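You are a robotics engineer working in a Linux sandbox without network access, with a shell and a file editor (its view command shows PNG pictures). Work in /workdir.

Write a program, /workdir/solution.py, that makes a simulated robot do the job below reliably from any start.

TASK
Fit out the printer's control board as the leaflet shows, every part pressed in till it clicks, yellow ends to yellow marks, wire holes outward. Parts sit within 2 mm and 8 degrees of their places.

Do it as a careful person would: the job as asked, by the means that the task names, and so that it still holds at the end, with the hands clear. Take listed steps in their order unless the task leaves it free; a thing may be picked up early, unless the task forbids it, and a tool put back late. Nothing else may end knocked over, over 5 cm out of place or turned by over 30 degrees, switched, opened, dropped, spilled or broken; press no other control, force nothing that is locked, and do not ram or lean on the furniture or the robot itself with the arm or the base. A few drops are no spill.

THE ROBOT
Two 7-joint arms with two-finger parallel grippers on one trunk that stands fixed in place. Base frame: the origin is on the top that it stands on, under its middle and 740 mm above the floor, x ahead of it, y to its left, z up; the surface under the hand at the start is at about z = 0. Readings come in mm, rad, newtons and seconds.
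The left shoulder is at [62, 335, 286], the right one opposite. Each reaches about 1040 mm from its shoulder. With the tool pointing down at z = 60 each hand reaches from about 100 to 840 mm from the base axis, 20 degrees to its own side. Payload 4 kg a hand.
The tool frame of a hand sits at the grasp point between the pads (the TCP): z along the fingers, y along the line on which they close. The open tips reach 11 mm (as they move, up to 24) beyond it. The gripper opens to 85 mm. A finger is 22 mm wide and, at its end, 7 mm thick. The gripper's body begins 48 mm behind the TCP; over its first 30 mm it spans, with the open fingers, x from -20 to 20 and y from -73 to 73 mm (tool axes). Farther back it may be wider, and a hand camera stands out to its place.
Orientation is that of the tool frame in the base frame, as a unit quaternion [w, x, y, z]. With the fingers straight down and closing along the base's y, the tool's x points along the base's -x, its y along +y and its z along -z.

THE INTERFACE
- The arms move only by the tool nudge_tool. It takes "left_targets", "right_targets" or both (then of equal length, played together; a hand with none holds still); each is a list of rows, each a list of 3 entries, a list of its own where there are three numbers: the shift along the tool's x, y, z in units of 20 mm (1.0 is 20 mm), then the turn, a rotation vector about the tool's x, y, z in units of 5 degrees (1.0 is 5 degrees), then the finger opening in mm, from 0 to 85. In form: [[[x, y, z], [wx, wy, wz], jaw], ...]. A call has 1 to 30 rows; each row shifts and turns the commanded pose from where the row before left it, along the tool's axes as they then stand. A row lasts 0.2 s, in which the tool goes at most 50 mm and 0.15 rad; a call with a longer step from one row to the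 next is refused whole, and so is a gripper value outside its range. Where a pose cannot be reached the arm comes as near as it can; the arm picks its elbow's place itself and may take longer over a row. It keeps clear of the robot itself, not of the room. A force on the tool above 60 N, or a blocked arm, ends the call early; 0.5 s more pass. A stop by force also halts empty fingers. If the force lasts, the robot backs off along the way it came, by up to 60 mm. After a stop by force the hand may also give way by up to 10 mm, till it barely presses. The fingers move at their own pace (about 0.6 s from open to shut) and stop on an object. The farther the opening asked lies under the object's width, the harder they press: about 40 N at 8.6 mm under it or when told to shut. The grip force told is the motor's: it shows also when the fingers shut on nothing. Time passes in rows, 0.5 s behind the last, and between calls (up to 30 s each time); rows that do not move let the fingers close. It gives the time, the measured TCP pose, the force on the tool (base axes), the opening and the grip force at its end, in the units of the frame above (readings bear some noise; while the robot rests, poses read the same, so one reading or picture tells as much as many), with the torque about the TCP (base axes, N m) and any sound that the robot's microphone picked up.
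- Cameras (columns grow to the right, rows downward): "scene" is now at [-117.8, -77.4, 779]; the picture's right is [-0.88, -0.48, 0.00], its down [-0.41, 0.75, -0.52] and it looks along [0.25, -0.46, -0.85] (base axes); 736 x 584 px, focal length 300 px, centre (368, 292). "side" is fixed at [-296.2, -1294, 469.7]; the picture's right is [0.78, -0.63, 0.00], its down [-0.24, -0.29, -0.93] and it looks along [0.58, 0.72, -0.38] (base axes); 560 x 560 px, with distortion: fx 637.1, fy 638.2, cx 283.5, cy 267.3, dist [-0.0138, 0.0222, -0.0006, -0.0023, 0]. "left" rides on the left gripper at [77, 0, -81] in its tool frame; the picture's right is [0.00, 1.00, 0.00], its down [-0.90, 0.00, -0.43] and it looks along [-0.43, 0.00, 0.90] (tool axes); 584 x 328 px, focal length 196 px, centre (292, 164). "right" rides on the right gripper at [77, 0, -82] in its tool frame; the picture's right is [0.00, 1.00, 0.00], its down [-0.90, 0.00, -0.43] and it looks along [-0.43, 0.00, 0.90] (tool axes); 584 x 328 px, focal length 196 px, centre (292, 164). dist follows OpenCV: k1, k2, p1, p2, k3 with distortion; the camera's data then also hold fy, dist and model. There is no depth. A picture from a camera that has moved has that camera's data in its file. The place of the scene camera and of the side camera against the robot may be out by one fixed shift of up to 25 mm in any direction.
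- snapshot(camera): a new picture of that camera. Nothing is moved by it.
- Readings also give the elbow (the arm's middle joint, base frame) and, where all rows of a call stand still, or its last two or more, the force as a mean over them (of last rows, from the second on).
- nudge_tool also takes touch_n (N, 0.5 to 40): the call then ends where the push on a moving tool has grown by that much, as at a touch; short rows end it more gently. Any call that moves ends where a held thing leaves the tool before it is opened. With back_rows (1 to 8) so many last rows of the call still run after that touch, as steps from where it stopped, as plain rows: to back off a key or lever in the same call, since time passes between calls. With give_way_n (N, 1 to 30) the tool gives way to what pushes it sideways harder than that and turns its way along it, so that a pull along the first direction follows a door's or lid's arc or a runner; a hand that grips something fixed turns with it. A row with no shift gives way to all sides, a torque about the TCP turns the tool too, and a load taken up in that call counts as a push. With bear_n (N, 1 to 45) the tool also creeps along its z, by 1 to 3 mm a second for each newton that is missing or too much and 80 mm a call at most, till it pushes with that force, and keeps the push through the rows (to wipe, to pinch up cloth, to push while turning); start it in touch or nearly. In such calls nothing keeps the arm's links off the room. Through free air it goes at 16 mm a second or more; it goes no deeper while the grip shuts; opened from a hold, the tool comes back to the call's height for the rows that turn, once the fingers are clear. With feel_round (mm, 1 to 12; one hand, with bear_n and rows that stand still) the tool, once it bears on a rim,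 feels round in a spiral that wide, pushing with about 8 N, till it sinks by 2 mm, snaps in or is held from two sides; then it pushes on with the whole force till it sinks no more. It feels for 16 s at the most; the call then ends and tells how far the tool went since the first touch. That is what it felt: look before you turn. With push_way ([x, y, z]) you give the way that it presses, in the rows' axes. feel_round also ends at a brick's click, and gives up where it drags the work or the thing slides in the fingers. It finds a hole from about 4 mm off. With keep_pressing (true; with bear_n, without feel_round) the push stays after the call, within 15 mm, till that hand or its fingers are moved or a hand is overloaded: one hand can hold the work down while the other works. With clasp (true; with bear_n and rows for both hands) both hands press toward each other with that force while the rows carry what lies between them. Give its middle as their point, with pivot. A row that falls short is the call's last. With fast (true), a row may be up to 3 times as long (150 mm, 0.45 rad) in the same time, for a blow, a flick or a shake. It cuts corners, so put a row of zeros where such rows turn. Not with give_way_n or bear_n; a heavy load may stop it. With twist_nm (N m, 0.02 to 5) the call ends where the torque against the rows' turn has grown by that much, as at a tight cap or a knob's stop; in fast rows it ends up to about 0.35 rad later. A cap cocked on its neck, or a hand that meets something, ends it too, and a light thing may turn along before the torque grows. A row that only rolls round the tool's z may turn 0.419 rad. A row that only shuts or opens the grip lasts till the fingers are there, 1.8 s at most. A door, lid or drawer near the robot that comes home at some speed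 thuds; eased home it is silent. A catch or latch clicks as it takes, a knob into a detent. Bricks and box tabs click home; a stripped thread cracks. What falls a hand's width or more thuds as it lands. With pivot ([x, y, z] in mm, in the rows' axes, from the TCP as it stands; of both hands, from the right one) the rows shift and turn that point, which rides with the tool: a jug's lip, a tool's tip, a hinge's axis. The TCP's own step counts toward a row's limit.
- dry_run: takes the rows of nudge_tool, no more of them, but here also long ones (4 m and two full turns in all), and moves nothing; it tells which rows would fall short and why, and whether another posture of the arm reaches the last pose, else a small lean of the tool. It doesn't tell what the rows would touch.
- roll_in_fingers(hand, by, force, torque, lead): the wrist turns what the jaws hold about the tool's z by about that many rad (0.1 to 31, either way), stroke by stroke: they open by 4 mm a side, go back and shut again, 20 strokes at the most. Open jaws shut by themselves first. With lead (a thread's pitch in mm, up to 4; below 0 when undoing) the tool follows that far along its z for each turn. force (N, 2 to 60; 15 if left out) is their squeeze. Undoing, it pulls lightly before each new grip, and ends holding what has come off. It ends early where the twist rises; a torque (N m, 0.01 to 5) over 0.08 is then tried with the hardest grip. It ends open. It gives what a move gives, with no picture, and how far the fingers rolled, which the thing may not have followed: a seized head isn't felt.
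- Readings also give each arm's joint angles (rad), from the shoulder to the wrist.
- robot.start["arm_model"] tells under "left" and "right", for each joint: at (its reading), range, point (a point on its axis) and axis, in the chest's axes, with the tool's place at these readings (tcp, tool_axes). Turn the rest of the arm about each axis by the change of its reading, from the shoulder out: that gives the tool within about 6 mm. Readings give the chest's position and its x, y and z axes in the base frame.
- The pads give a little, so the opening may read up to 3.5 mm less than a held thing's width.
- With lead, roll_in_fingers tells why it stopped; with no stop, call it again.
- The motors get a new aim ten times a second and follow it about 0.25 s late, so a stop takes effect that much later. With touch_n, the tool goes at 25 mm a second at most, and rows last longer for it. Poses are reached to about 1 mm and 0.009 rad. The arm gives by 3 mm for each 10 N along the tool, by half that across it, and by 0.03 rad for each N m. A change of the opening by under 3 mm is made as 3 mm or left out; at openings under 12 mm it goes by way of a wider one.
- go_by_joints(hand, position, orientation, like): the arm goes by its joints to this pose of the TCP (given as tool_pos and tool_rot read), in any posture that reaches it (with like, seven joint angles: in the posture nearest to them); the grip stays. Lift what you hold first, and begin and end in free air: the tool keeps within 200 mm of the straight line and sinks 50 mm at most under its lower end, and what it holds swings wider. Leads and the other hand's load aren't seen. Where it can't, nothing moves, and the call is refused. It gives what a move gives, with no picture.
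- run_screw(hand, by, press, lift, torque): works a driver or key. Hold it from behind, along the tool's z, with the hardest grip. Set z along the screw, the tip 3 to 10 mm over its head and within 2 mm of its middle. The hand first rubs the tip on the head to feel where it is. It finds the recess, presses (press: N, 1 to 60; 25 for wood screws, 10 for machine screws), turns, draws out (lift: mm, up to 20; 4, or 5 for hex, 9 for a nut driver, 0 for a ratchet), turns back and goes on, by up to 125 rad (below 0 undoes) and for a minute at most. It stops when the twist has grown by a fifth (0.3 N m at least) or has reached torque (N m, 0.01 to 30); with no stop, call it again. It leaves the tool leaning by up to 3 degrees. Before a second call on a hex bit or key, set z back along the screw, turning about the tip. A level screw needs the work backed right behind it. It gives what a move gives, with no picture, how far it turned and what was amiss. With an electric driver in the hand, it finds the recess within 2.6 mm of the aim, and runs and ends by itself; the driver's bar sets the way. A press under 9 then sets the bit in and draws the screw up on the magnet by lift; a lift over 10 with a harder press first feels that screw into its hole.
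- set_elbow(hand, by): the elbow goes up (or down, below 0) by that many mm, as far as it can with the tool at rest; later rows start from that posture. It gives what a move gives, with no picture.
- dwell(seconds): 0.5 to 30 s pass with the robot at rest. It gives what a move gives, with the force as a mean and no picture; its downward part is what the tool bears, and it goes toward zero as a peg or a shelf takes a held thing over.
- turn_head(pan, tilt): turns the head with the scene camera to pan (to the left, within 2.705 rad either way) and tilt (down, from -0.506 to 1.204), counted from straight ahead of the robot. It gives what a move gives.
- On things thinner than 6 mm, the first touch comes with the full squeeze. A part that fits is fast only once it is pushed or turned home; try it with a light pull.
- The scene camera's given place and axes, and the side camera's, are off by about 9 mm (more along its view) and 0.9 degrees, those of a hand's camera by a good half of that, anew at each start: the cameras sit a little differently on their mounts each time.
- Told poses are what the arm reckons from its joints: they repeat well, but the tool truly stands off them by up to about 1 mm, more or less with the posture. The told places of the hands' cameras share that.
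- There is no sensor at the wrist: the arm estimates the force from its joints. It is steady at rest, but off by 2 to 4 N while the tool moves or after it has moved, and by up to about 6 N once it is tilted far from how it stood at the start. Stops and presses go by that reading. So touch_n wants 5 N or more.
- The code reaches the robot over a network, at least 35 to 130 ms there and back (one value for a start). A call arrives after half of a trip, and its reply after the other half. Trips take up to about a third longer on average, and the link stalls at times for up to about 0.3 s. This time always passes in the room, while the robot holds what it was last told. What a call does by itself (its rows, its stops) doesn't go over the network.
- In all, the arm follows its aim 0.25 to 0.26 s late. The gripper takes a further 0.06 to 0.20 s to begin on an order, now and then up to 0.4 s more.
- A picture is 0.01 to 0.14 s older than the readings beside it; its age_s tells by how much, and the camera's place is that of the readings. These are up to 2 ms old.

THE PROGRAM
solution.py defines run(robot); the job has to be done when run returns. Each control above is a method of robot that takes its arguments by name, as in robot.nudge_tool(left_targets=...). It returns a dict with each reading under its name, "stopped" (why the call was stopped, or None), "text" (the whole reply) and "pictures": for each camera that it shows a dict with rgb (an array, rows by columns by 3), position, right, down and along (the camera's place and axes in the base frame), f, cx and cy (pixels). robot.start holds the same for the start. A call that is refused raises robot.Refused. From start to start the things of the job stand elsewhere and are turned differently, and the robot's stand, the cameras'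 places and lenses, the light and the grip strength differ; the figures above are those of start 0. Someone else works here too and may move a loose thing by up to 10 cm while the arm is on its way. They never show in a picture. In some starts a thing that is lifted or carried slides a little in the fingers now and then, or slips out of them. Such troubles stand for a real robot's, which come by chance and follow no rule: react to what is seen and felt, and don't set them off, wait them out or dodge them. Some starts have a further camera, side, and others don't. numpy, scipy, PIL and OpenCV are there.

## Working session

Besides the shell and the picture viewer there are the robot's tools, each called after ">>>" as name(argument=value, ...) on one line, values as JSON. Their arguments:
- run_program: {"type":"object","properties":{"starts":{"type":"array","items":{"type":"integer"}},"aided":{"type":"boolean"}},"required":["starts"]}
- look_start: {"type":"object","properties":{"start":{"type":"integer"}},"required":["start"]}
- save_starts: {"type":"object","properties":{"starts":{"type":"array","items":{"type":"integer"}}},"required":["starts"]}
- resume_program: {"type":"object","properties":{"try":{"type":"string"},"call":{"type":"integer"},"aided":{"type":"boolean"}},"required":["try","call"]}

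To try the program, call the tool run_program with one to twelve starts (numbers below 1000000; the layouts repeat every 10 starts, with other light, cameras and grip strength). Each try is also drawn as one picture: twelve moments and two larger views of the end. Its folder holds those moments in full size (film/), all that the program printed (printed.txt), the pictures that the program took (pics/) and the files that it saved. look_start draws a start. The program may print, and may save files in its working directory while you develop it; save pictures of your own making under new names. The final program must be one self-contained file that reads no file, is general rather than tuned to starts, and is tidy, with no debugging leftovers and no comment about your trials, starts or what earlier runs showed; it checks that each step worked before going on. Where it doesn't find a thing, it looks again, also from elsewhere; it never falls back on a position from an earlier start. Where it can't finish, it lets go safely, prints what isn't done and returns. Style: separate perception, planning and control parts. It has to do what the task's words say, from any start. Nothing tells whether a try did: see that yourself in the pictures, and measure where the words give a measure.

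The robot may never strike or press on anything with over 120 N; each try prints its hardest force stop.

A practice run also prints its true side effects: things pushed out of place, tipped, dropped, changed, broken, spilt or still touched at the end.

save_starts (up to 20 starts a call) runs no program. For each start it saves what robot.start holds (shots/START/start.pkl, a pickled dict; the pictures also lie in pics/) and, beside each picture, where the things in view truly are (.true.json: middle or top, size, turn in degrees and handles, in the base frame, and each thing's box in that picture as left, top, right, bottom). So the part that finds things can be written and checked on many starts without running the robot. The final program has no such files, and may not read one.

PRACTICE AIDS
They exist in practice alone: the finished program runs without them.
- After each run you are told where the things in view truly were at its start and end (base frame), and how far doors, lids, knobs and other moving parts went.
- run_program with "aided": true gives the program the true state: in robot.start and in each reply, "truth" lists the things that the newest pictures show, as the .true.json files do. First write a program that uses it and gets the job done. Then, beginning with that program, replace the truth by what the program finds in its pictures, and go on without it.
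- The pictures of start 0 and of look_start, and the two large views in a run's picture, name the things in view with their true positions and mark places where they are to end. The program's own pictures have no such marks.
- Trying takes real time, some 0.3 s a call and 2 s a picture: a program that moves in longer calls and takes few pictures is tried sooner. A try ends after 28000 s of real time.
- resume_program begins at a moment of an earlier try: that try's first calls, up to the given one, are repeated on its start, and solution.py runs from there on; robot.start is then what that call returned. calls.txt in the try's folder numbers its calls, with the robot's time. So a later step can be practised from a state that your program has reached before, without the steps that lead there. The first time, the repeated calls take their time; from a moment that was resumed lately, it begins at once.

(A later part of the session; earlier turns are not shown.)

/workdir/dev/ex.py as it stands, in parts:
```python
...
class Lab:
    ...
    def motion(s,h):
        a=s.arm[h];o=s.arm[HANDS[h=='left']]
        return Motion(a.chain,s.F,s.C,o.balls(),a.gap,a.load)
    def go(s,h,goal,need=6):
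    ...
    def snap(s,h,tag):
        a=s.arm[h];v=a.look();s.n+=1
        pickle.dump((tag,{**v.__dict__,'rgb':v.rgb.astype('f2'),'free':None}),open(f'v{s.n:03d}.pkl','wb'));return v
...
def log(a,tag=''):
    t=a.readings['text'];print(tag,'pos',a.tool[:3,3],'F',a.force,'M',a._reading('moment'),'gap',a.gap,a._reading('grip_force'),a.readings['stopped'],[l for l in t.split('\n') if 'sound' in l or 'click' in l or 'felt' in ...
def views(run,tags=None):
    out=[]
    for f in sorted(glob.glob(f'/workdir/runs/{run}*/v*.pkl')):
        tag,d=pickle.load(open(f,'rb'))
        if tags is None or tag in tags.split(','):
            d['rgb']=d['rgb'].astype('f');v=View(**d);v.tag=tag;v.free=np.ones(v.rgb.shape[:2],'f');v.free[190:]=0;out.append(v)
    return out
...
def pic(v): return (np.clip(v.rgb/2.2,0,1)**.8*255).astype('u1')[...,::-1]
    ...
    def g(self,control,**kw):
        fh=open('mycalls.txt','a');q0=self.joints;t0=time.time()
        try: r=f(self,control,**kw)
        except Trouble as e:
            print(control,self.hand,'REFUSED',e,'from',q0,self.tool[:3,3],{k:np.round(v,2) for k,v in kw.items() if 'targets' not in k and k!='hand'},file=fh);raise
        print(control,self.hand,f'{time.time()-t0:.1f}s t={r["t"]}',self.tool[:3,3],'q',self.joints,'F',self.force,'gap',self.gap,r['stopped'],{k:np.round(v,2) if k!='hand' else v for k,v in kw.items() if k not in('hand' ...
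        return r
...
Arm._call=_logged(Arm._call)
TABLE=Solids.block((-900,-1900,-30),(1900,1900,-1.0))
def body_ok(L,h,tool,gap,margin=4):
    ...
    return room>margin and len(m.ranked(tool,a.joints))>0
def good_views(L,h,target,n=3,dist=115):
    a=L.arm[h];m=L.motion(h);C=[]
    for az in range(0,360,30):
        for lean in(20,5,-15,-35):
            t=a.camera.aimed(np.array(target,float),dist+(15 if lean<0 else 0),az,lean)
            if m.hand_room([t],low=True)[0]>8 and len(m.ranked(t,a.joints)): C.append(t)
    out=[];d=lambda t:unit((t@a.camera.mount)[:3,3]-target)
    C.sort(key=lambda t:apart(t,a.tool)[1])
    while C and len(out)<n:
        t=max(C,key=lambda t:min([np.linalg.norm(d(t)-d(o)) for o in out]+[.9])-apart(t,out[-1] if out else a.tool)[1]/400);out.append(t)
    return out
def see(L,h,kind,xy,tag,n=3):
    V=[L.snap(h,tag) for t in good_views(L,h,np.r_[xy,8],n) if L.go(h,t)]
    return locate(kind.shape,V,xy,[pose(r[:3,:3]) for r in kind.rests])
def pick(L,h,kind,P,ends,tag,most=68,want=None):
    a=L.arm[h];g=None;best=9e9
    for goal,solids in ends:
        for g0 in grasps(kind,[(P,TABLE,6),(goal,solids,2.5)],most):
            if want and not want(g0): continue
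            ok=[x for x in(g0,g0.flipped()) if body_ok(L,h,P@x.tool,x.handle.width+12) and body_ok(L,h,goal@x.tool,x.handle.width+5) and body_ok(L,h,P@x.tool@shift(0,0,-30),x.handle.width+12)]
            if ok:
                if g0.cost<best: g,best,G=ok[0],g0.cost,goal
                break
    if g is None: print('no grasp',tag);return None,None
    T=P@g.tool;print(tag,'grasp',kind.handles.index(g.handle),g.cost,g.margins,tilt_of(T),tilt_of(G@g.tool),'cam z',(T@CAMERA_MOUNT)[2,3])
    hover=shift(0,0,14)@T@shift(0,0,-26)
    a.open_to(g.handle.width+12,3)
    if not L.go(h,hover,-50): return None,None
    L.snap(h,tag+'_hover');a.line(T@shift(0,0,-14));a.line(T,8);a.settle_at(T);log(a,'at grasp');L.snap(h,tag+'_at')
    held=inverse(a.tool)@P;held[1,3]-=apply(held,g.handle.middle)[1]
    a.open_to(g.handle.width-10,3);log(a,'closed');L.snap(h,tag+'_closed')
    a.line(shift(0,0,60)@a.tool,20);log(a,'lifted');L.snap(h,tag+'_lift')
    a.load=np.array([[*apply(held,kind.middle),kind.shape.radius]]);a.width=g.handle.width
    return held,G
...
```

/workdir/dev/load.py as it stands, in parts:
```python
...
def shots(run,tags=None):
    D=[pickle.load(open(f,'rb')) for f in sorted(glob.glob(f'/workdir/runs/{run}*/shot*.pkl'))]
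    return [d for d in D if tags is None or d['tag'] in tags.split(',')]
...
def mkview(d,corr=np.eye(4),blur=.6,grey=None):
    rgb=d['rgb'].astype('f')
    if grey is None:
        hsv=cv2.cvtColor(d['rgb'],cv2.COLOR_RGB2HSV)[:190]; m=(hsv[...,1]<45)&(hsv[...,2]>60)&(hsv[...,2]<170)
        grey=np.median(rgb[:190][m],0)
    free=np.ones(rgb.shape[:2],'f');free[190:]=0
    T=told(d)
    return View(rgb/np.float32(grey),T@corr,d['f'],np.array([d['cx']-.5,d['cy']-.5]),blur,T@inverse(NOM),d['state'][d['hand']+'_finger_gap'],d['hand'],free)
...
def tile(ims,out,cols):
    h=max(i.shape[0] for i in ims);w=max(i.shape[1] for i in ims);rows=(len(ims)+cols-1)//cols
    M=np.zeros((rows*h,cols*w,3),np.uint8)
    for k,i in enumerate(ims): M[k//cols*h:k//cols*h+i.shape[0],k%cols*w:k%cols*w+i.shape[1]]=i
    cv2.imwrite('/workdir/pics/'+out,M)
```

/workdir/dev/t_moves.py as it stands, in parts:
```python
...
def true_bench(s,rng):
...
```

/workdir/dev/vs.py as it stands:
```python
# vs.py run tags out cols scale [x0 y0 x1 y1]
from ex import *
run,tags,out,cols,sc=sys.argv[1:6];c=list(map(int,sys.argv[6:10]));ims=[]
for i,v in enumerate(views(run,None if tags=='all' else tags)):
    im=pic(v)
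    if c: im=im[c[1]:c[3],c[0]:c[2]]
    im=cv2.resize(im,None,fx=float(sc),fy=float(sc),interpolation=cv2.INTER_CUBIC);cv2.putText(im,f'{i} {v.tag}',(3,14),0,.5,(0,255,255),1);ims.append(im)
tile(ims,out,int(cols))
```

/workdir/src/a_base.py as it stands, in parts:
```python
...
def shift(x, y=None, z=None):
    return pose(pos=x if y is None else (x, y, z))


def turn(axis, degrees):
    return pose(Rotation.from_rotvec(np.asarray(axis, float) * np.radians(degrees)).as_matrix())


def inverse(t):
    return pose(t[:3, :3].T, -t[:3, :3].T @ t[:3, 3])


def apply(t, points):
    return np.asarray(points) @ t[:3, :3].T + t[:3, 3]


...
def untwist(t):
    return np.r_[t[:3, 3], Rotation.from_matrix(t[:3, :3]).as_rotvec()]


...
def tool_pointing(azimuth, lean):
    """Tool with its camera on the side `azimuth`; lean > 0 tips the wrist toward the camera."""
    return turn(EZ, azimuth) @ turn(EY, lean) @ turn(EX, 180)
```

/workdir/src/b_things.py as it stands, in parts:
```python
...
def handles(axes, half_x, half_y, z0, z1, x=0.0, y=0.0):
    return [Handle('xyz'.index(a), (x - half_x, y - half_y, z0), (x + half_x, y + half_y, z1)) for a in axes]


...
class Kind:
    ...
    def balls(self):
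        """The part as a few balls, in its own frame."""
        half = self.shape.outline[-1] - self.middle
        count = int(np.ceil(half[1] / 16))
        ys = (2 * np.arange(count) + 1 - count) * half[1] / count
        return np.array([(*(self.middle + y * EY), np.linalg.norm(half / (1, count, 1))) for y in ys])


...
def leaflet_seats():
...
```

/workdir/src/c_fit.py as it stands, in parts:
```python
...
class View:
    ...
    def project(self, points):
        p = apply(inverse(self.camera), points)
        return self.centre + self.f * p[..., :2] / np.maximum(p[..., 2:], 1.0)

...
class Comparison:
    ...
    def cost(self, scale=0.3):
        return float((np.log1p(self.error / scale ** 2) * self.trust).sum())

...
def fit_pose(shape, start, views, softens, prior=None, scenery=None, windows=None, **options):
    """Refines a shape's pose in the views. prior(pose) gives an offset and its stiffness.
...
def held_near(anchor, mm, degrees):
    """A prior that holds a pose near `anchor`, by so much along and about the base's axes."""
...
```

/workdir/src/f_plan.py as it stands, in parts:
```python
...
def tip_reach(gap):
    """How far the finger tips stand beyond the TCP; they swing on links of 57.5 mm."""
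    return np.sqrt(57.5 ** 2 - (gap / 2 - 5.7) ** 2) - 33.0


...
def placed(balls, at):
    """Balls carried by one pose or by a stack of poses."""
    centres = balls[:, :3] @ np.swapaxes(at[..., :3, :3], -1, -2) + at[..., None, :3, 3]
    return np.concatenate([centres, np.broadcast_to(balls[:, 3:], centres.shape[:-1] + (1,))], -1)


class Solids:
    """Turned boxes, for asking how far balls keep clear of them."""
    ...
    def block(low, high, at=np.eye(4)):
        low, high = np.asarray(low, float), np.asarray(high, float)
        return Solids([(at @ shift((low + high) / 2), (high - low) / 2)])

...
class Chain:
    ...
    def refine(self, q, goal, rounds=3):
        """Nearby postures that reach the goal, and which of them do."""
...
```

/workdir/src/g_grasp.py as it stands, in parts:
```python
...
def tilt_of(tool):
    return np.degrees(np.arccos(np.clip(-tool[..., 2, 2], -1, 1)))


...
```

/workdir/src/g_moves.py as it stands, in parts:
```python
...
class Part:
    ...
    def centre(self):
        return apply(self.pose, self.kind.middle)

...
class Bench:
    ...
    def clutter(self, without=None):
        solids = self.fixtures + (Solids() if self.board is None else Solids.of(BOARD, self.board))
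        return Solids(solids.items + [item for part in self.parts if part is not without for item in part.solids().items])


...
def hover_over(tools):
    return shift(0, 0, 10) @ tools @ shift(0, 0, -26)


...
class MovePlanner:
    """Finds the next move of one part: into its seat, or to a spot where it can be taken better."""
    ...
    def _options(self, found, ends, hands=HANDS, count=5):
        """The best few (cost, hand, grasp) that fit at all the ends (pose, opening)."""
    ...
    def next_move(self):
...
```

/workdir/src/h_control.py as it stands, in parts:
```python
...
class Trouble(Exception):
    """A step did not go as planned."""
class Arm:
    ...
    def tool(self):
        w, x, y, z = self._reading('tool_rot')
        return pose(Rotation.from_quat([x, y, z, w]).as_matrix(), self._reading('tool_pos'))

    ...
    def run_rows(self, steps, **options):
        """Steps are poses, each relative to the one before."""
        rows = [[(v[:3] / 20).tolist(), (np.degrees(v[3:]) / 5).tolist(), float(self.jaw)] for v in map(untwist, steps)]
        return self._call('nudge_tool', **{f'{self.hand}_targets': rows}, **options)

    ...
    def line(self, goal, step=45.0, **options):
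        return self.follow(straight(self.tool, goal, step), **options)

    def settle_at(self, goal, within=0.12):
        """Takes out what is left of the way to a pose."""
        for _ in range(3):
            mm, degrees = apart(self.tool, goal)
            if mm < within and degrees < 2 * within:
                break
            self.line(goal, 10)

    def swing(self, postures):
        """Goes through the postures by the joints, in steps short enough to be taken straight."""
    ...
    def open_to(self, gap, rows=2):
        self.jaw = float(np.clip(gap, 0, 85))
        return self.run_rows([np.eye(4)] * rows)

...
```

```bash
cd /workdir; python3 - <<'EOF'
p='/workdir/dev/ex.py';s=open(p).read()
a=s.index("TABLE=Solids.block((-900");b=s.index("def good_views")
s=s[:a]+s[b:]
s=s[:s.index("def pick(L,h")]+'''def snd(r): return {k:v for k,v in r.items() if k not in('pictures','text','truth','t','stopped','stops so far') and not k.startswith(('left','right','chest','head'))}
def pick(L,h,kind,m,tag):
    a=L.arm[h];g=m.grasp;P=m.start
    T=P@g.tool;print(tag,'grasp',kind.handles.index(g.handle),m.cost,np.array(g.margins),tilt_of(T),tilt_of(m.end@g.tool),'cam z',(T@CAMERA_MOUNT)[2,3])
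    a.open_to(g.handle.width+12,3)
    if not L.go(h,hover_over(T),-50): raise Trouble('hover')
    v=L.snap(h,tag+'_hover');P2=fit_pose(kind.shape,P,[v],[1,0],prior=held_near(P,(1,1,.3),(1,1,2)))[0];print('hover fix',P2[:3,3]-P[:3,3]);P=P2;T=P@g.tool
    a.line(shift(0,0,3)@T@shift(0,0,-10));a.line(T,8);log(a,'at grasp');print(a.tool[:3,3]-T[:3,3]);v=L.snap(h,tag+'_at')
    held=inverse(v.tool)@P;held[1,3]-=apply(held,g.handle.middle)[1]
    a.open_to(g.handle.width-10,3);log(a,'closed')
    a.line(shift(0,0,60)@a.tool,20);L.snap(h,tag+'_lift')
    a.load=placed(kind.balls(),held);a.width=g.handle.width
    return held
def part_at(a,held,goal): return untwist(inverse(goal)@a.tool@held)*np.r_[1,1,1,57.3,57.3,57.3]
def probe(L,h,kind,held,goal,offs,tag):
    a=L.arm[h];tool=lambda x,y,z:goal@shift(x,y,kind.travel+z)@inverse(held)
    for x,y in offs:
        a.line(tool(x,y,1.5),10);a.settle_at(tool(x,y,1.5),.2);f0=a.force;p0=part_at(a,held,goal)[:2]
        r=a.run_rows([inverse(a.tool)@shift(0,0,-1.4)@a.tool]*4);print(tag,'probe',(x,y),p0,'->',part_at(a,held,goal)[:3]-(0,0,kind.travel),'F',a.force-f0,a.readings['stopped'] or '',snd(r) or '',flush=True)
        a.run_rows([inverse(a.tool)@shift(0,0,2.8)@a.tool]*2)
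def push(L,h,kind,held,goal,tag):
    a=L.arm[h];top=goal@shift(0,0,kind.travel+1)@inverse(held);a.line(top,10);a.settle_at(top);f0=a.force
    for i in range(14):
        r=a.run_rows([inverse(a.tool)@shift(0,0,-1.5)@a.tool])
        print(tag,'push',i,part_at(a,held,goal),'F',a.force-f0,snd(r) or '',flush=True)
        if snd(r) or (a.force-f0)[2]>30 or r['stopped']: print(r['text'][-300:]);break
    L.snap(h,tag+'_in');a.open_to(a.width+5,3);a.load=None
    a.line(shift(0,0,35)@a.tool@shift(0,0,-15),10);L.snap(h,tag+'_done')
def start0(robot):
    from t_moves import true_bench
    B=shift(245.3,-480.2,25.6)
    L=Lab(robot,0,B,[dict(name='thing',centre=[545,-900,83],size=[249,190,165],yaw=90),dict(name='thing',centre=[545,0,83],size=[249,190,165],yaw=90)])
    h='right';a=L.arm[h];a.camera.mount=CAMERA_MOUNT@np.load('/workdir/dev/corr0r.npy');a.camera.blur=.45
    L.bench=true_bench(0,np.random.default_rng(0));L.bench.board=B
    import load; load.HANDS=('right',);MovePlanner._options.__defaults__=(('right',),5)
    return L,h,a
def fit_part(L,h,seat,xy,tag,offs=()):
    a=L.arm[h];kind=seat.kind;part=min(L.bench.parts,key=lambda p:np.linalg.norm(p.centre[:2]-xy));part.kind=kind
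    for n in range(3):
        a.open_to(85,3)
        if kind is BRIDGE:
            V=[L.snap(h,tag) for t in good_views(L,h,np.r_[xy,25],3,170) if L.go(h,t)]
            part.pose=min([fit_pose(kind.shape,T,V,[4,2,1,0])[::2] for T in(part.pose,shift(part.centre)@turn(EZ,180)@shift(-part.centre)@part.pose)],key=lambda r:sum(c.cost() for c in r[1]))[0]
        else: part.pose=see(L,h,kind,xy,tag)
        m=MovePlanner(L.bench,{k:L.motion(k) for k in HANDS},part,seat).next_move()
        if m is None: print('no move',tag);return
        held=pick(L,h,kind,m,tag);goal=m.end
        if m.seat: break
        if not L.go(h,shift(0,0,30)@goal@inverse(held),-50): raise Trouble('no way')
        a.line(shift(0,0,.3)@goal@inverse(held),8);log(a,'down');a.open_to(a.width+10,3);a.load=None;a.line(hover_over(a.tool),12);L.snap(h,tag+'_down')
        part.pose=goal;xy=part.centre[:2];L.C=L.bench.clutter()
    if not L.go(h,shift(0,0,kind.travel+25)@goal@inverse(held),-50): raise Trouble('no way')
    v=L.snap(h,tag+'_above');B=fit_pose(BOARD,L.board,[v],[2,1,0])[0];print('board',untwist(inverse(L.board)@B)*np.r_[1,1,1,57,57,57])
    a.line(shift(0,0,kind.travel+5)@goal@inverse(held));v=L.snap(h,tag+'_near');B=fit_pose(BOARD,B,[v],[1,0])[0];print('board',untwist(inverse(L.board)@B)*np.r_[1,1,1,57,57,57])
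    pickle.dump((held,goal,part.pose,B),open(tag+'.pkl','wb'))
    goal=B@inverse(L.board)@goal
    probe(L,h,kind,held,goal,offs,tag);a.line(shift(0,0,kind.travel+5)@goal@inverse(held));L.snap(h,tag+'_near2');push(L,h,kind,held,goal,tag)
    part.pose=goal;part.seat=seat
'''
open(p,'w').write(s)
EOF
sed -i '1i import os\nos.environ["OMP_NUM_THREADS"]=os.environ["OPENBLAS_NUM_THREADS"]="1"' dev/load.py
cat > solution.py <<'EOF'
import sys; sys.path.insert(0,'/workdir/dev')
from ex import *
def run(robot):
    L,h,a=start0(robot);S=leaflet_seats()
    L.go('left',shift(300,330,350)@tool_pointing(180,0))
    offs=[(0,0),(.8,0),(-.8,0),(0,.8),(0,-.8),(1.6,0),(-1.6,0),(0,1.6),(0,-1.6)]
    fit_part(L,h,S[4],(333,-113),'extr',offs)
    fit_part(L,h,S[5],(181,-902),'fuse',offs)
    fit_part(L,h,S[9],(45,-510),'radio',offs)
    fit_part(L,h,S[14],(383,-822),'bridge',offs)
    print('\n'*150)
EOF
```

```text
(no output)
```

>>> run_program(starts=[0])

```text
start 0: the program crashed; ended at 156 s after 123 calls; force stops 0; side effects: none; picture: runs/011_start0/film.png
truly, at the start (base frame, mm): stepper driver middle [417.0, -192.0, 7.0], turned 49.0 degrees; stepper driver middle [424.0, -365.0, 7.0], turned 24.0 degrees; stepper driver middle [408.0, -408.0, 11.0], turned 83.0 degrees; stepper driver middle [322.0, -328.0, 11.0], turned 50.0 degrees; extruder driver middle [333.0, -113.0, 7.0], turned -85.0 degrees; blade fuse middle [375.0, -690.0, 3.0], turned 108.0 degrees; blade fuse middle [358.0, -499.0, 3.0], turned -17.0 degrees; blade fuse middle [181.0, -902.0, 3.0], turned -89.0 degrees; wide terminal block middle [367.0, -305.0, 7.0], turned -101.0 degrees; wide terminal block middle [89.0, -889.0, 7.0], turned 110.0 degrees; narrow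 terminal block middle [114.0, -608.0, 6.0], turned 147.0 degrees; narrow terminal block middle [346.0, -608.0, 6.0], turned 30.0 degrees; plug-in relay middle [92.0, -133.0, 8.0], turned -164.0 degrees; radio module middle [45.0, -510.0, 8.0], turned 140.0 degrees; fan bridge middle [383.0, -822.0, 16.0], turned -95.0 degrees; parts holder middle [220.0, -720.0, 7.0], turned -90.0 degrees
truly, at the end (base frame, mm): stepper driver middle [417.0, -192.0, 7.0], turned 49.0 degrees; stepper driver middle [424.0, -365.0, 7.0], turned 24.0 degrees; stepper driver middle [408.0, -408.0, 11.0], turned 83.0 degrees; stepper driver middle [322.0, -328.0, 11.0], turned 50.0 degrees; extruder driver middle [278.0, -525.0, 37.0], turned -91.0 degrees; blade fuse middle [375.0, -690.0, 3.0], turned 108.0 degrees; blade fuse middle [358.0, -499.0, 3.0], turned -17.0 degrees; blade fuse middle [181.0, -902.0, 3.0], turned -89.0 degrees; wide terminal block middle [367.0, -305.0, 7.0], turned -101.0 degrees; wide terminal block middle [89.0, -889.0, 7.0], turned 110.0 degrees; narrow terminal block middle [114.0, -608.0, 6.0], turned 147.0 degrees; narrow terminal block middle [346.0, -608.0, 6.0], turned 30.0 degrees; plug-in relay middle [92.0, -133.0, 8.0], turned -164.0 degrees; radio module middle [45.0, -510.0, 8.0], turned 140.0 degrees; fan bridge middle [383.0, -822.0, 16.0], turned -95.0 degrees; parts holder middle [220.0, -720.0, 7.0], turned -90.0 degrees
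extr probe (-0.8, 0) [-0.28  0.46] -> [-0.26  0.25 -5.27] F [ 0.8 -0.4  1.5]  
extr probe (0, 0.8) [0.31 0.83] -> [ 0.28 -0.03 -3.45] F [-0.2  0.   1.6]  
extr probe (0, -0.8) [ 0.48 -0.37] -> [ 0.73 -0.43 -3.16] F [ 0.8 -0.7  0.4]  
extr probe (1.6, 0) [2.28 0.17] -> [ 1.33 -0.08 -3.99] F [-1.1  0.8 -1.7]  
extr probe (-1.6, 0) [-1.11  1.2 ] -> [-0.99  1.6  -3.67] F [-0.5  0.7  1.6]  
extr probe (0, 1.6) [0.21 3.01] -> [-0.51  1.84 -3.79] F [-1.5 -0.1  0.6]  
extr probe (0, -1.6) [0.95 1.78] -> [ 1.24  1.06 -3.22] F [-1.4 -1.1  0.6]  
extr push 0 [ 1.39  1.13  5.81 -0.05 -0.41 -0.3 ] F [-0.7  0.5  1.6] 
extr push 1 [ 0.56  1.39  4.39 -0.05 -0.41 -0.3 ] F [-0.3 -1.1  3.1] 
extr push 2 [ 0.61  1.51  3.24  0.02 -0.35 -0.34] F [ 0.1 -1.6  2.4] 
extr push 3 [ 0.78  1.72  1.7   0.07 -0.3  -0.28] F [-1.  -0.4  1.5] 
extr push 4 [ 0.37  1.44 -0.15  0.02 -0.35 -0.34] F [-1.3 -1.1  1.6] 
extr push 5 [ 0.22  1.62 -1.21 -0.05 -0.28 -0.39] F [-0.5 -1.7  2.4] 
extr push 6 [-0.1   1.49 -2.94  0.07 -0.3  -0.28] F [-0.2 -0.5  2.2] 
extr push 7 [-0.5   1.07 -2.95 -0.27 -0.27 -0.37] F [-1.7 -0.7  4.3] 
extr push 8 [-0.25  1.51 -3.62 -0.37 -0.2  -0.12] F [ 0.5 -0.1  8.6] 
extr push 9 [-0.07  1.74 -3.98 -0.5  -0.06 -0.21] F [ 0.   1.8 11.1] 
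extr push 10 [ 0.18  2.75 -4.74 -0.44  0.   -0.25] F [ 0.2  3.2 12. ] 
extr push 11 [ 0.59  3.29 -5.62 -0.55 -0.15 -0.05] F [ 0.3  3.6 12. ] 
extr push 12 [ 0.82  4.1  -6.95 -0.5  -0.24  0.11] F [ 0.8  6.9 14.2] 
extr push 13 [ -0.14   4.46 -11.3   -0.03  -0.1   -0.12] F [-0.2  5.9  6.5] 
no way [ 181.15 -841.51   31.72]
no way [ 181.15 -858.11   49.41]
no way [ 143.06 -879.92   49.41]
located [0, 0, 0, 0] [ 181.   -902.      9.32] [  0.   -88.68   0.  ]
fuse grasp 1 1.958663515723983 [2.19 2.19] 56.68242937005502 31.99999999999999 cam z 132.62757070584442
no way [ 134.18 -902.     47.8 ]
Traceback (most recent call last):
  File "solution.py", line 8, in run
    fit_part(L,h,S[5],(181,-902),'fuse',offs)
    ~~~~~~~~^^^^^^^^^^^^^^^^^^^^^^^^^^^^^^^^^
  File "/workdir/dev/ex.py", line 147, in fit_part
    held=pick(L,h,kind,m,tag);goal=m.end
  File "/workdir/dev/ex.py", line 106, in pick
    if not L.go(h,hover_over(T),-50): raise Trouble('hover')
                                      ^^^^^^^^^^^^^^^^^^^^^^
load.Trouble: hover
```

```bash
cd /workdir/runs/011_start0; grep -v '^$' printed.txt | cut -c1-190
```

```text
located [1581, 2308, 2450, 2653] [ 333.79 -113.61    6.4 ] [   6.21 -136.38 -111.83]
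extr grasp 0 6.712434875360481 [2.03 4.  ] 33.29277105901514 68.00000000000001 cam z 53.33709081628321
hover fix [ 0.11 -0.34 -0.19]
at grasp pos [329.7 -90.6  27.9] F [-1.4 -1.5  0.7] M [-0.07 -0.26  0.23] gap 24.5 0.1 None []
[ 0.48 -0.01  0.25]
closed pos [329.5 -90.5  27.9] F [-1.7 -1.4  2. ] M [ 0.03 -0.28  0.2 ] gap 12.9 35.2 None []
board [0. 0. 0. 0. 0. 0.]
board [-5.62  4.43  5.69 -0.26 -5.67  3.99]
extr probe (0, 0) [0.63 1.48] -> [-0.03  1.94 -2.05] F [ 0.2 -1.4  1.1]  
extr probe (0.8, 0) [0.11 0.56] -> [ 0.33  0.41 -3.51] F [-0.3 -1.2  0.6]  
extr probe (-0.8, 0) [-0.28  0.46] -> [-0.26  0.25 -5.27] F [ 0.8 -0.4  1.5]  
extr probe (0, 0.8) [0.31 0.83] -> [ 0.28 -0.03 -3.45] F [-0.2  0.   1.6]  
extr probe (0, -0.8) [ 0.48 -0.37] -> [ 0.73 -0.43 -3.16] F [ 0.8 -0.7  0.4]  
extr probe (1.6, 0) [2.28 0.17] -> [ 1.33 -0.08 -3.99] F [-1.1  0.8 -1.7]  
extr probe (-1.6, 0) [-1.11  1.2 ] -> [-0.99  1.6  -3.67] F [-0.5  0.7  1.6]  
extr probe (0, 1.6) [0.21 3.01] -> [-0.51  1.84 -3.79] F [-1.5 -0.1  0.6]  
extr probe (0, -1.6) [0.95 1.78] -> [ 1.24  1.06 -3.22] F [-1.4 -1.1  0.6]  
extr push 0 [ 1.39  1.13  5.81 -0.05 -0.41 -0.3 ] F [-0.7  0.5  1.6] 
extr push 1 [ 0.56  1.39  4.39 -0.05 -0.41 -0.3 ] F [-0.3 -1.1  3.1] 
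extr push 2 [ 0.61  1.51  3.24  0.02 -0.35 -0.34] F [ 0.1 -1.6  2.4] 
extr push 3 [ 0.78  1.72  1.7   0.07 -0.3  -0.28] F [-1.  -0.4  1.5] 
extr push 4 [ 0.37  1.44 -0.15  0.02 -0.35 -0.34] F [-1.3 -1.1  1.6] 
extr push 5 [ 0.22  1.62 -1.21 -0.05 -0.28 -0.39] F [-0.5 -1.7  2.4] 
extr push 6 [-0.1   1.49 -2.94  0.07 -0.3  -0.28] F [-0.2 -0.5  2.2] 
extr push 7 [-0.5   1.07 -2.95 -0.27 -0.27 -0.37] F [-1.7 -0.7  4.3] 
extr push 8 [-0.25  1.51 -3.62 -0.37 -0.2  -0.12] F [ 0.5 -0.1  8.6] 
extr push 9 [-0.07  1.74 -3.98 -0.5  -0.06 -0.21] F [ 0.   1.8 11.1] 
extr push 10 [ 0.18  2.75 -4.74 -0.44  0.   -0.25] F [ 0.2  3.2 12. ] 
extr push 11 [ 0.59  3.29 -5.62 -0.55 -0.15 -0.05] F [ 0.3  3.6 12. ] 
extr push 12 [ 0.82  4.1  -6.95 -0.5  -0.24  0.11] F [ 0.8  6.9 14.2] 
extr push 13 [ -0.14   4.46 -11.3   -0.03  -0.1   -0.12] F [-0.2  5.9  6.5] 
no way [ 181.15 -841.51   31.72]
no way [ 181.15 -858.11   49.41]
no way [ 143.06 -879.92   49.41]
located [0, 0, 0, 0] [ 181.   -902.      9.32] [  0.   -88.68   0.  ]
fuse grasp 1 1.958663515723983 [2.19 2.19] 56.68242937005502 31.99999999999999 cam z 132.62757070584442
no way [ 134.18 -902.     47.8 ]
Traceback (most recent call last):
  File "solution.py", line 8, in run
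    fit_part(L,h,S[5],(181,-902),'fuse',offs)
    ~~~~~~~~^^^^^^^^^^^^^^^^^^^^^^^^^^^^^^^^^
  File "/workdir/dev/ex.py", line 147, in fit_part
    held=pick(L,h,kind,m,tag);goal=m.end
  File "/workdir/dev/ex.py", line 106, in pick
    if not L.go(h,hover_over(T),-50): raise Trouble('hover')
                                      ^^^^^^^^^^^^^^^^^^^^^^
load.Trouble: hover
```

```bash
cd /workdir/dev; tail -3 ../runs/011_start0/mycalls.txt | cut -c1-200; python3 vs.py 011 extr_at,extr_lift,extr_above,extr_near,extr_in,extr_done n1.png 3 1.5 142 108 442 328
```

```text
nudge_tool right 1.0s t=150.9 [ 274.5 -491.    96.3] q [-0.12  1.5  -0.99  2.53  1.17  2.05  2.17] F [-1.1 -2.7 -0.8] gap 17.8 None {}
nudge_tool right 1.0s t=152.9 [ 274.7 -490.5   95.2] q [-0.11  1.5  -0.98  2.53  1.17  2.05  2.17] F [-1.4 -3.  -0.8] gap 85.0 None {}
nudge_tool right 1.4s t=155.6 [ 274.7 -490.5   95.1] q [-0.11  1.5  -0.98  2.53  1.17  2.05  2.17] F [-1.6 -2.9 -0.8] gap 16.4 None {}
```

View /workdir/pics/n1.png

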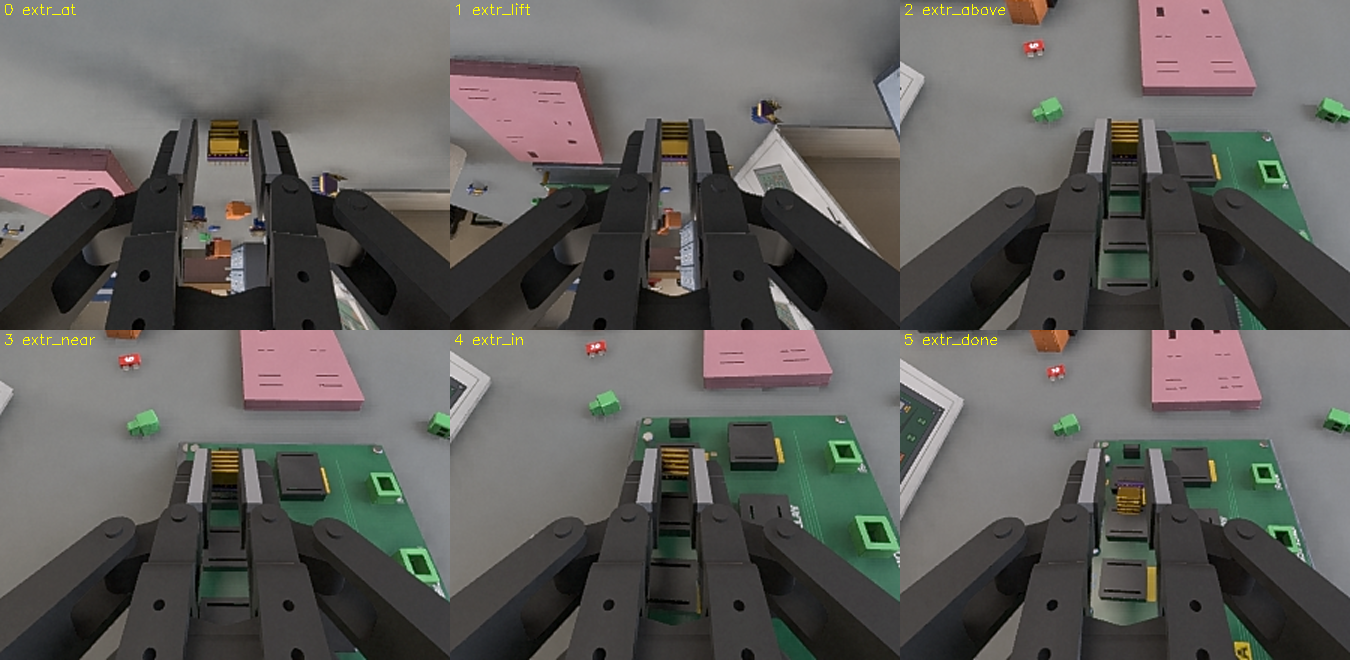

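```bash
cd /workdir/dev; cat > t_mask.py <<'EOF'
from ex import *
def gripper_blocks(gap):
    y,z=gap/2,tip_reach(gap)
    def prism(x,*outline): return np.array([(s*x,a,b) for s in(-1,1) for a,b in outline],float)
    hinge=(y+7.5,z-46);heel=(y+26,z-50)
    one=[prism(11,(y,z),(y+7,z),(y+7,z-38),(y,z-38)),prism(7.5,(y+6,z-3),(y+10,z-5),(y+13,z-25),(y+19,z-42),(y+6,z-52)),
         prism(13.5,(y+2,z-41),(y+8,z-36),(y+28,z-44),(y+32,z-50),(y+26,z-57),(y+4,z-54)),
         prism(19.5,(y+1,z-44),(y+8,z-39),(y+14,z-46),(20,-84),(6,-80)),
         prism(8,(y+21,z-47),(y+31,z-45),(72+y/20,-72),(58,-95))]
    return one+[b*(1,-1,1) for b in one]+[prism(30,(-38,-62),(-14,-56),(14,-56),(38,-62),(38,-90),(-38,-90))]
if __name__=='__main__':
    corr=np.load('corr0r.npy');ims=[]
    V=[mkview(d,corr) for d in shots('007','finger')][::2]+views('011','extr_above')
    for v in V:
        im=cv2.resize(pic(v),None,fx=1.5,fy=1.5,interpolation=cv2.INTER_CUBIC);im=(255*(im/255)**.6).astype('u1')
        for b in gripper_blocks(v.gap):
            cv2.polylines(im,[cv2.convexHull(((v.project(apply(v.tool,b))+.5)*1.5).astype('i4'))],True,(0,255,255),1)
        ims.append(im[250:,60:-60])
    tile(ims,'m1.png',2)
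EOF
python3 t_mask.py; grep -n "go_by" ../runs/011_start0/mycalls.txt | tail -2 | cut -c1-220; grep -A4 "go_by" ../runs/011_start0/mycalls.txt | tail -4 | cut -c1-150
```

```text
32:go_by_joints right 3.6s t=73.4 [ 347.7 -405.6  145.1] q [ 0.49  0.95 -0.23  2.12  0.96  1.51  2.07] F [-2.4 -1.3 -0.8] gap 12.9 None {'like': array([ 0.5 ,  0.95, -0.22,  2.12,  0.95,  1.5 ,  2.07])}
33:go_by_joints right 2.7s t=76.2 [ 283.5 -491.8  122.8] q [ 0.24  0.97 -0.36  2.47  1.2   1.36  2.77] F [-1.1 -2.1 -0.7] gap 12.9 None {'like': array([ 0.25,  0.96, -0.34,  2.47,  1.2 ,  1.34,  2.77])}
nudge_tool right 0.6s t=76.9 [ 282.3 -514.6   89.1] q [ 0.21  1.09 -0.28  2.48  1.33  1.31  2.65] F [-2.4 -2.3  0.2] gap 12.9 None {}
nudge_tool right 0.8s t=77.9 [ 283.5 -513.8   69.3] q [ 0.21  1.16 -0.27  2.45  1.36  1.31  2.62] F [-1.8 -2.7  0.3] gap 12.9 None {}
nudge_tool right 2.8s t=81.5 [ 277.  -507.1   74.9] q [-0.16  1.54 -0.9   2.53  1.29  2.05  2.19] F [-1.9 -2.5 -1.7] gap 12.9 None {}
nudge_tool right 0.9s t=82.2 [ 277.1 -507.    74.9] q [-0.16  1.54 -0.9   2.53  1.29  2.05  2.19] F [-1.8 -2.5 -1.7] gap 12.9 None {}
```

View /workdir/pics/m1.png

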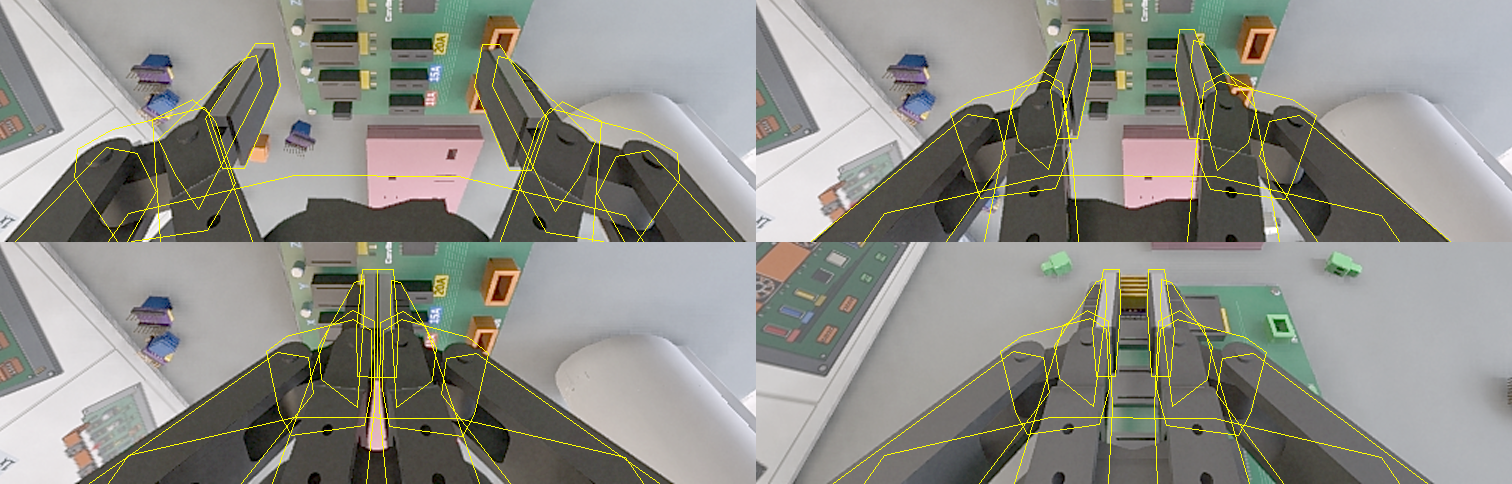

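```bash
cd /workdir; cat > solution.py <<'EOF'
import sys; sys.path.insert(0,'/workdir/dev')
from ex import *
def run(robot):
    L,h,a=start0(robot)
    for G in(shift(280,-540,130)@tool_pointing(90,32),shift(240,-420,130)@tool_pointing(90,-55)):
        L.go(h,shift(0,0,30)@G);a.swing([a.chain.refine(a.joints,G)[0][0]]);aim=a.tool;print('POSE',a.joints,a.tool[:3,3]-G[:3,3]);aim=G
        def mv(*ds,**kw):
            nonlocal aim
            st=[]
            for d in ds:
                n=shift(np.array(d,float))@aim;st.append(inverse(aim)@n);aim=n
            a.run_rows(st,**kw);return (a.tool[:3,3]-aim[:3,3]).round(1).tolist()
        print('still',mv((0,0,0)),mv((0,0,0)),robot.dwell(seconds=2)['right_tool_pos']-aim[:3,3])
        print('x+',[mv((.4,0,0)) for _ in range(5)]);print('x-',[mv((-.4,0,0)) for _ in range(5)])
        print('y+',[mv((0,.4,0)) for _ in range(5)]);print('y-',[mv((0,-.4,0)) for _ in range(5)])
        print('z-',[mv((0,0,-1)) for _ in range(5)])
        offs=[(0,0),(.3,0),(.3,0),(0,.3),(0,.3),(-.6,-.6)]
        print('updown',[mv((x,y,5),(0,0,-2.5),(0,0,-2.5)) for x,y in offs])
        print('loop',[mv((x+3,y+3,5),(-3,-3,0),(0,0,-2.5),(0,0,-2.5)) for x,y in offs])
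        def dither(x,y):
            p=[np.array([np.cos(t),np.sin(t),np.cos(t*.7+1)])*r for t,r in zip(np.arange(14)*1.9,np.linspace(3,0,14))];p=[np.array([-x,-y,0])]+p
            return mv(*np.diff(p,axis=0))
        print('dither',[dither(x,y) for x,y in offs])
        print('then down',[mv((0,0,-1.5)) for _ in range(4)])
        print('fast down',[mv((x,y,12),(0,0,0),(0,0,-12)) for x,y in offs], a.joints)
EOF
```

```text
(no output)
```

>>> run_program(starts=[0])

```text
start 0: the program ran to its end; ended at 157 s after 120 calls; force stops 0; side effects: none; picture: runs/012_start0/film.png
truly, at the start (base frame, mm): stepper driver middle [417.0, -192.0, 7.0], turned 49.0 degrees; stepper driver middle [424.0, -365.0, 7.0], turned 24.0 degrees; stepper driver middle [408.0, -408.0, 11.0], turned 83.0 degrees; stepper driver middle [322.0, -328.0, 11.0], turned 50.0 degrees; extruder driver middle [333.0, -113.0, 7.0], turned -85.0 degrees; blade fuse middle [375.0, -690.0, 3.0], turned 108.0 degrees; blade fuse middle [358.0, -499.0, 3.0], turned -17.0 degrees; blade fuse middle [181.0, -902.0, 3.0], turned -89.0 degrees; wide terminal block middle [367.0, -305.0, 7.0], turned -101.0 degrees; wide terminal block middle [89.0, -889.0, 7.0], turned 110.0 degrees; narrow terminal block middle [114.0, -608.0, 6.0], turned 147.0 degrees; narrow terminal block middle [346.0, -608.0, 6.0], turned 30.0 degrees; plug-in relay middle [92.0, -133.0, 8.0], turned -164.0 degrees; radio module middle [45.0, -510.0, 8.0], turned 140.0 degrees; fan bridge middle [383.0, -822.0, 16.0], turned -95.0 degrees; parts holder middle [220.0, -720.0, 7.0], turned -90.0 degrees
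truly, at the end (base frame, mm): stepper driver middle [417.0, -192.0, 7.0], turned 49.0 degrees; stepper driver middle [424.0, -365.0, 7.0], turned 24.0 degrees; stepper driver middle [408.0, -408.0, 11.0], turned 83.0 degrees; stepper driver middle [322.0, -328.0, 11.0], turned 50.0 degrees; extruder driver middle [333.0, -113.0, 7.0], turned -85.0 degrees; blade fuse middle [375.0, -690.0, 3.0], turned 108.0 degrees; blade fuse middle [358.0, -499.0, 3.0], turned -17.0 degrees; blade fuse middle [181.0, -902.0, 3.0], turned -89.0 degrees; wide terminal block middle [367.0, -305.0, 7.0], turned -101.0 degrees; wide terminal block middle [89.0, -889.0, 7.0], turned 110.0 degrees; narrow terminal block middle [114.0, -608.0, 6.0], turned 147.0 degrees; narrow terminal block middle [346.0, -608.0, 6.0], turned 30.0 degrees; plug-in relay middle [92.0, -133.0, 8.0], turned -164.0 degrees; radio module middle [45.0, -510.0, 8.0], turned 140.0 degrees; fan bridge middle [383.0, -822.0, 16.0], turned -95.0 degrees; parts holder middle [220.0, -240.0, 7.0], turned -90.0 degrees
POSE [-0.86  0.42 -0.82  2.49  1.33  0.89  0.49] [-0.3 -0.2  0. ]
still [-0.2, -0.2, 0.1] [-0.2, -0.2, 0.1] [-0.2 -0.2  0.1]
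x+ [[0.4, 0.1, 0.0], [-0.1, 0.1, -0.1], [-0.5, 0.1, 0.0], [0.2, -0.1, 0.0], [-0.4, -0.1, 0.2]]
x- [[0.0, -0.1, 0.2], [0.4, -0.1, 0.2], [-0.2, -0.8, 0.0], [-0.3, 0.4, 0.2], [0.1, 0.3, 0.3]]
y+ [[0.1, -0.1, 0.2], [0.1, -0.5, 0.2], [-0.3, -0.1, 0.2], [-0.3, -0.6, 0.3], [-0.3, -1.0, 0.2]]
y- [[-0.3, -0.6, 0.2], [-0.3, -0.2, 0.2], [-0.3, 0.2, 0.2], [0.3, -0.2, 0.1], [0.2, 0.3, 0.1]]
z- [[0.4, 0.3, 0.0], [0.0, 0.3, -0.1], [0.1, 0.4, -0.2], [0.1, 0.3, -0.1], [0.1, 0.3, 1.0]]
updown [[0.5, 0.2, 0.4], [0.4, 0.1, 0.5], [0.0, 0.1, 0.5], [-0.2, 0.4, -0.3], [-0.1, 0.1, -0.3], [-0.2, -0.1, 0.3]]
loop [[-0.2, -0.4, 0.0], [-0.3, -0.7, 0.8], [-0.1, -0.3, 0.7], [-0.3, 0.4, 0.5], [-0.2, -0.3, 0.0], [-0.1, -0.2, 0.8]]
dither [[-0.5, -0.3, 0.5], [0.2, 0.1, 0.6], [-0.0, -0.8, 0.3], [-0.4, -0.8, 0.1], [-0.2, -0.2, 0.6], [0.2, -0.5, 0.5]]
then down [[0.2, -0.2, 0.8], [0.3, -0.1, 1.4], [0.1, -0.1, 0.6], [0.3, -0.3, 0.6]]
fast down [[0.2, -1.1, 0.6], [0.2, -0.8, 0.7], [-0.0, -0.8, 0.7], [-0.3, -1.1, 1.1], [-0.2, -1.2, 0.6], [-0.3, -0.8, 0.6]] [-0.81  0.45 -0.76  2.51  1.38  0.88  0.43]
POSE [-0.81  0.75  0.4   2.07  2.61 -1.41  0.07] [ 0.1  0.  -0.6]
still [0.1, 0.0, -0.2] [0.1, 0.0, -0.1] [ 0.1  0.  -0.2]
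x+ [[-0.3, 0.0, -0.2], [0.1, 0.4, -0.1], [-0.6, 0.0, -0.1], [-0.1, 0.6, -0.2], [-0.0, -0.2, 0.0]]
x- [[0.4, -0.1, 0.0], [0.8, -0.1, 0.0], [0.1, -0.6, -0.3], [-0.1, 0.3, -0.1], [-0.4, -0.1, -0.3]]
y+ [[-0.5, -0.5, -0.3], [0.1, 0.6, -0.3], [0.1, 0.1, -0.2], [0.0, -0.3, -0.3], [0.1, -0.7, -0.3]]
y- [[0.1, -0.3, -0.3], [0.1, 0.1, -0.3], [0.1, 0.5, -0.3], [0.5, 0.1, -0.2], [0.5, 0.5, -0.2]]
z- [[-0.1, 0.0, -0.1], [0.2, 0.1, -0.1], [0.2, 0.1, 0.0], [0.1, 0.1, -0.3], [0.1, 0.2, 0.0]]
updown [[0.1, 0.1, 0.3], [-0.2, 0.2, 0.6], [0.2, 0.4, 0.8], [0.1, 0.1, 0.7], [-0.2, 0.2, 0.5], [-0.3, 0.1, 1.4]]
loop [[0.2, 0.2, 1.4], [0.1, 0.0, 1.0], [-0.0, 0.2, 1.5], [0.1, 0.1, 1.9], [-0.1, -0.4, 1.8], [0.3, 0.1, 1.7]]
dither [[-0.6, 0.0, 1.3], [-0.0, 0.3, 1.4], [0.4, 0.5, 1.8], [0.2, 0.4, 2.1], [0.1, 0.8, 2.1], [0.3, 0.5, 2.5]]
then down [[0.4, 0.6, 2.8], [0.2, 0.5, 3.4], [0.2, 0.6, 2.9], [0.2, 0.6, 3.1]]
fast down [[0.2, 0.7, 3.2], [-0.2, 0.9, 2.7], [-0.1, 1.0, 2.8], [-0.3, 1.7, 2.9], [-0.0, 0.6, 2.8], [-0.3, 1.0, 3.1]] [-0.81  0.77  0.39  2.08  2.6  -1.39  0.08]
```

```bash
cd /workdir/runs/012_start0; head -13 printed.txt | cut -c1-190
```

```text
POSE [-0.86  0.42 -0.82  2.49  1.33  0.89  0.49] [-0.3 -0.2  0. ]
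still [-0.2, -0.2, 0.1] [-0.2, -0.2, 0.1] [-0.2 -0.2  0.1]
x+ [[0.4, 0.1, 0.0], [-0.1, 0.1, -0.1], [-0.5, 0.1, 0.0], [0.2, -0.1, 0.0], [-0.4, -0.1, 0.2]]
x- [[0.0, -0.1, 0.2], [0.4, -0.1, 0.2], [-0.2, -0.8, 0.0], [-0.3, 0.4, 0.2], [0.1, 0.3, 0.3]]
y+ [[0.1, -0.1, 0.2], [0.1, -0.5, 0.2], [-0.3, -0.1, 0.2], [-0.3, -0.6, 0.3], [-0.3, -1.0, 0.2]]
y- [[-0.3, -0.6, 0.2], [-0.3, -0.2, 0.2], [-0.3, 0.2, 0.2], [0.3, -0.2, 0.1], [0.2, 0.3, 0.1]]
z- [[0.4, 0.3, 0.0], [0.0, 0.3, -0.1], [0.1, 0.4, -0.2], [0.1, 0.3, -0.1], [0.1, 0.3, 1.0]]
updown [[0.5, 0.2, 0.4], [0.4, 0.1, 0.5], [0.0, 0.1, 0.5], [-0.2, 0.4, -0.3], [-0.1, 0.1, -0.3], [-0.2, -0.1, 0.3]]
loop [[-0.2, -0.4, 0.0], [-0.3, -0.7, 0.8], [-0.1, -0.3, 0.7], [-0.3, 0.4, 0.5], [-0.2, -0.3, 0.0], [-0.1, -0.2, 0.8]]
dither [[-0.5, -0.3, 0.5], [0.2, 0.1, 0.6], [-0.0, -0.8, 0.3], [-0.4, -0.8, 0.1], [-0.2, -0.2, 0.6], [0.2, -0.5, 0.5]]
then down [[0.2, -0.2, 0.8], [0.3, -0.1, 1.4], [0.1, -0.1, 0.6], [0.3, -0.3, 0.6]]
fast down [[0.2, -1.1, 0.6], [0.2, -0.8, 0.7], [-0.0, -0.8, 0.7], [-0.3, -1.1, 1.1], [-0.2, -1.2, 0.6], [-0.3, -0.8, 0.6]] [-0.81  0.45 -0.76  2.51  1.38  0.88  0.43]
POSE [-0.81  0.75  0.4   2.07  2.61 -1.41  0.07] [ 0.1  0.  -0.6]
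```

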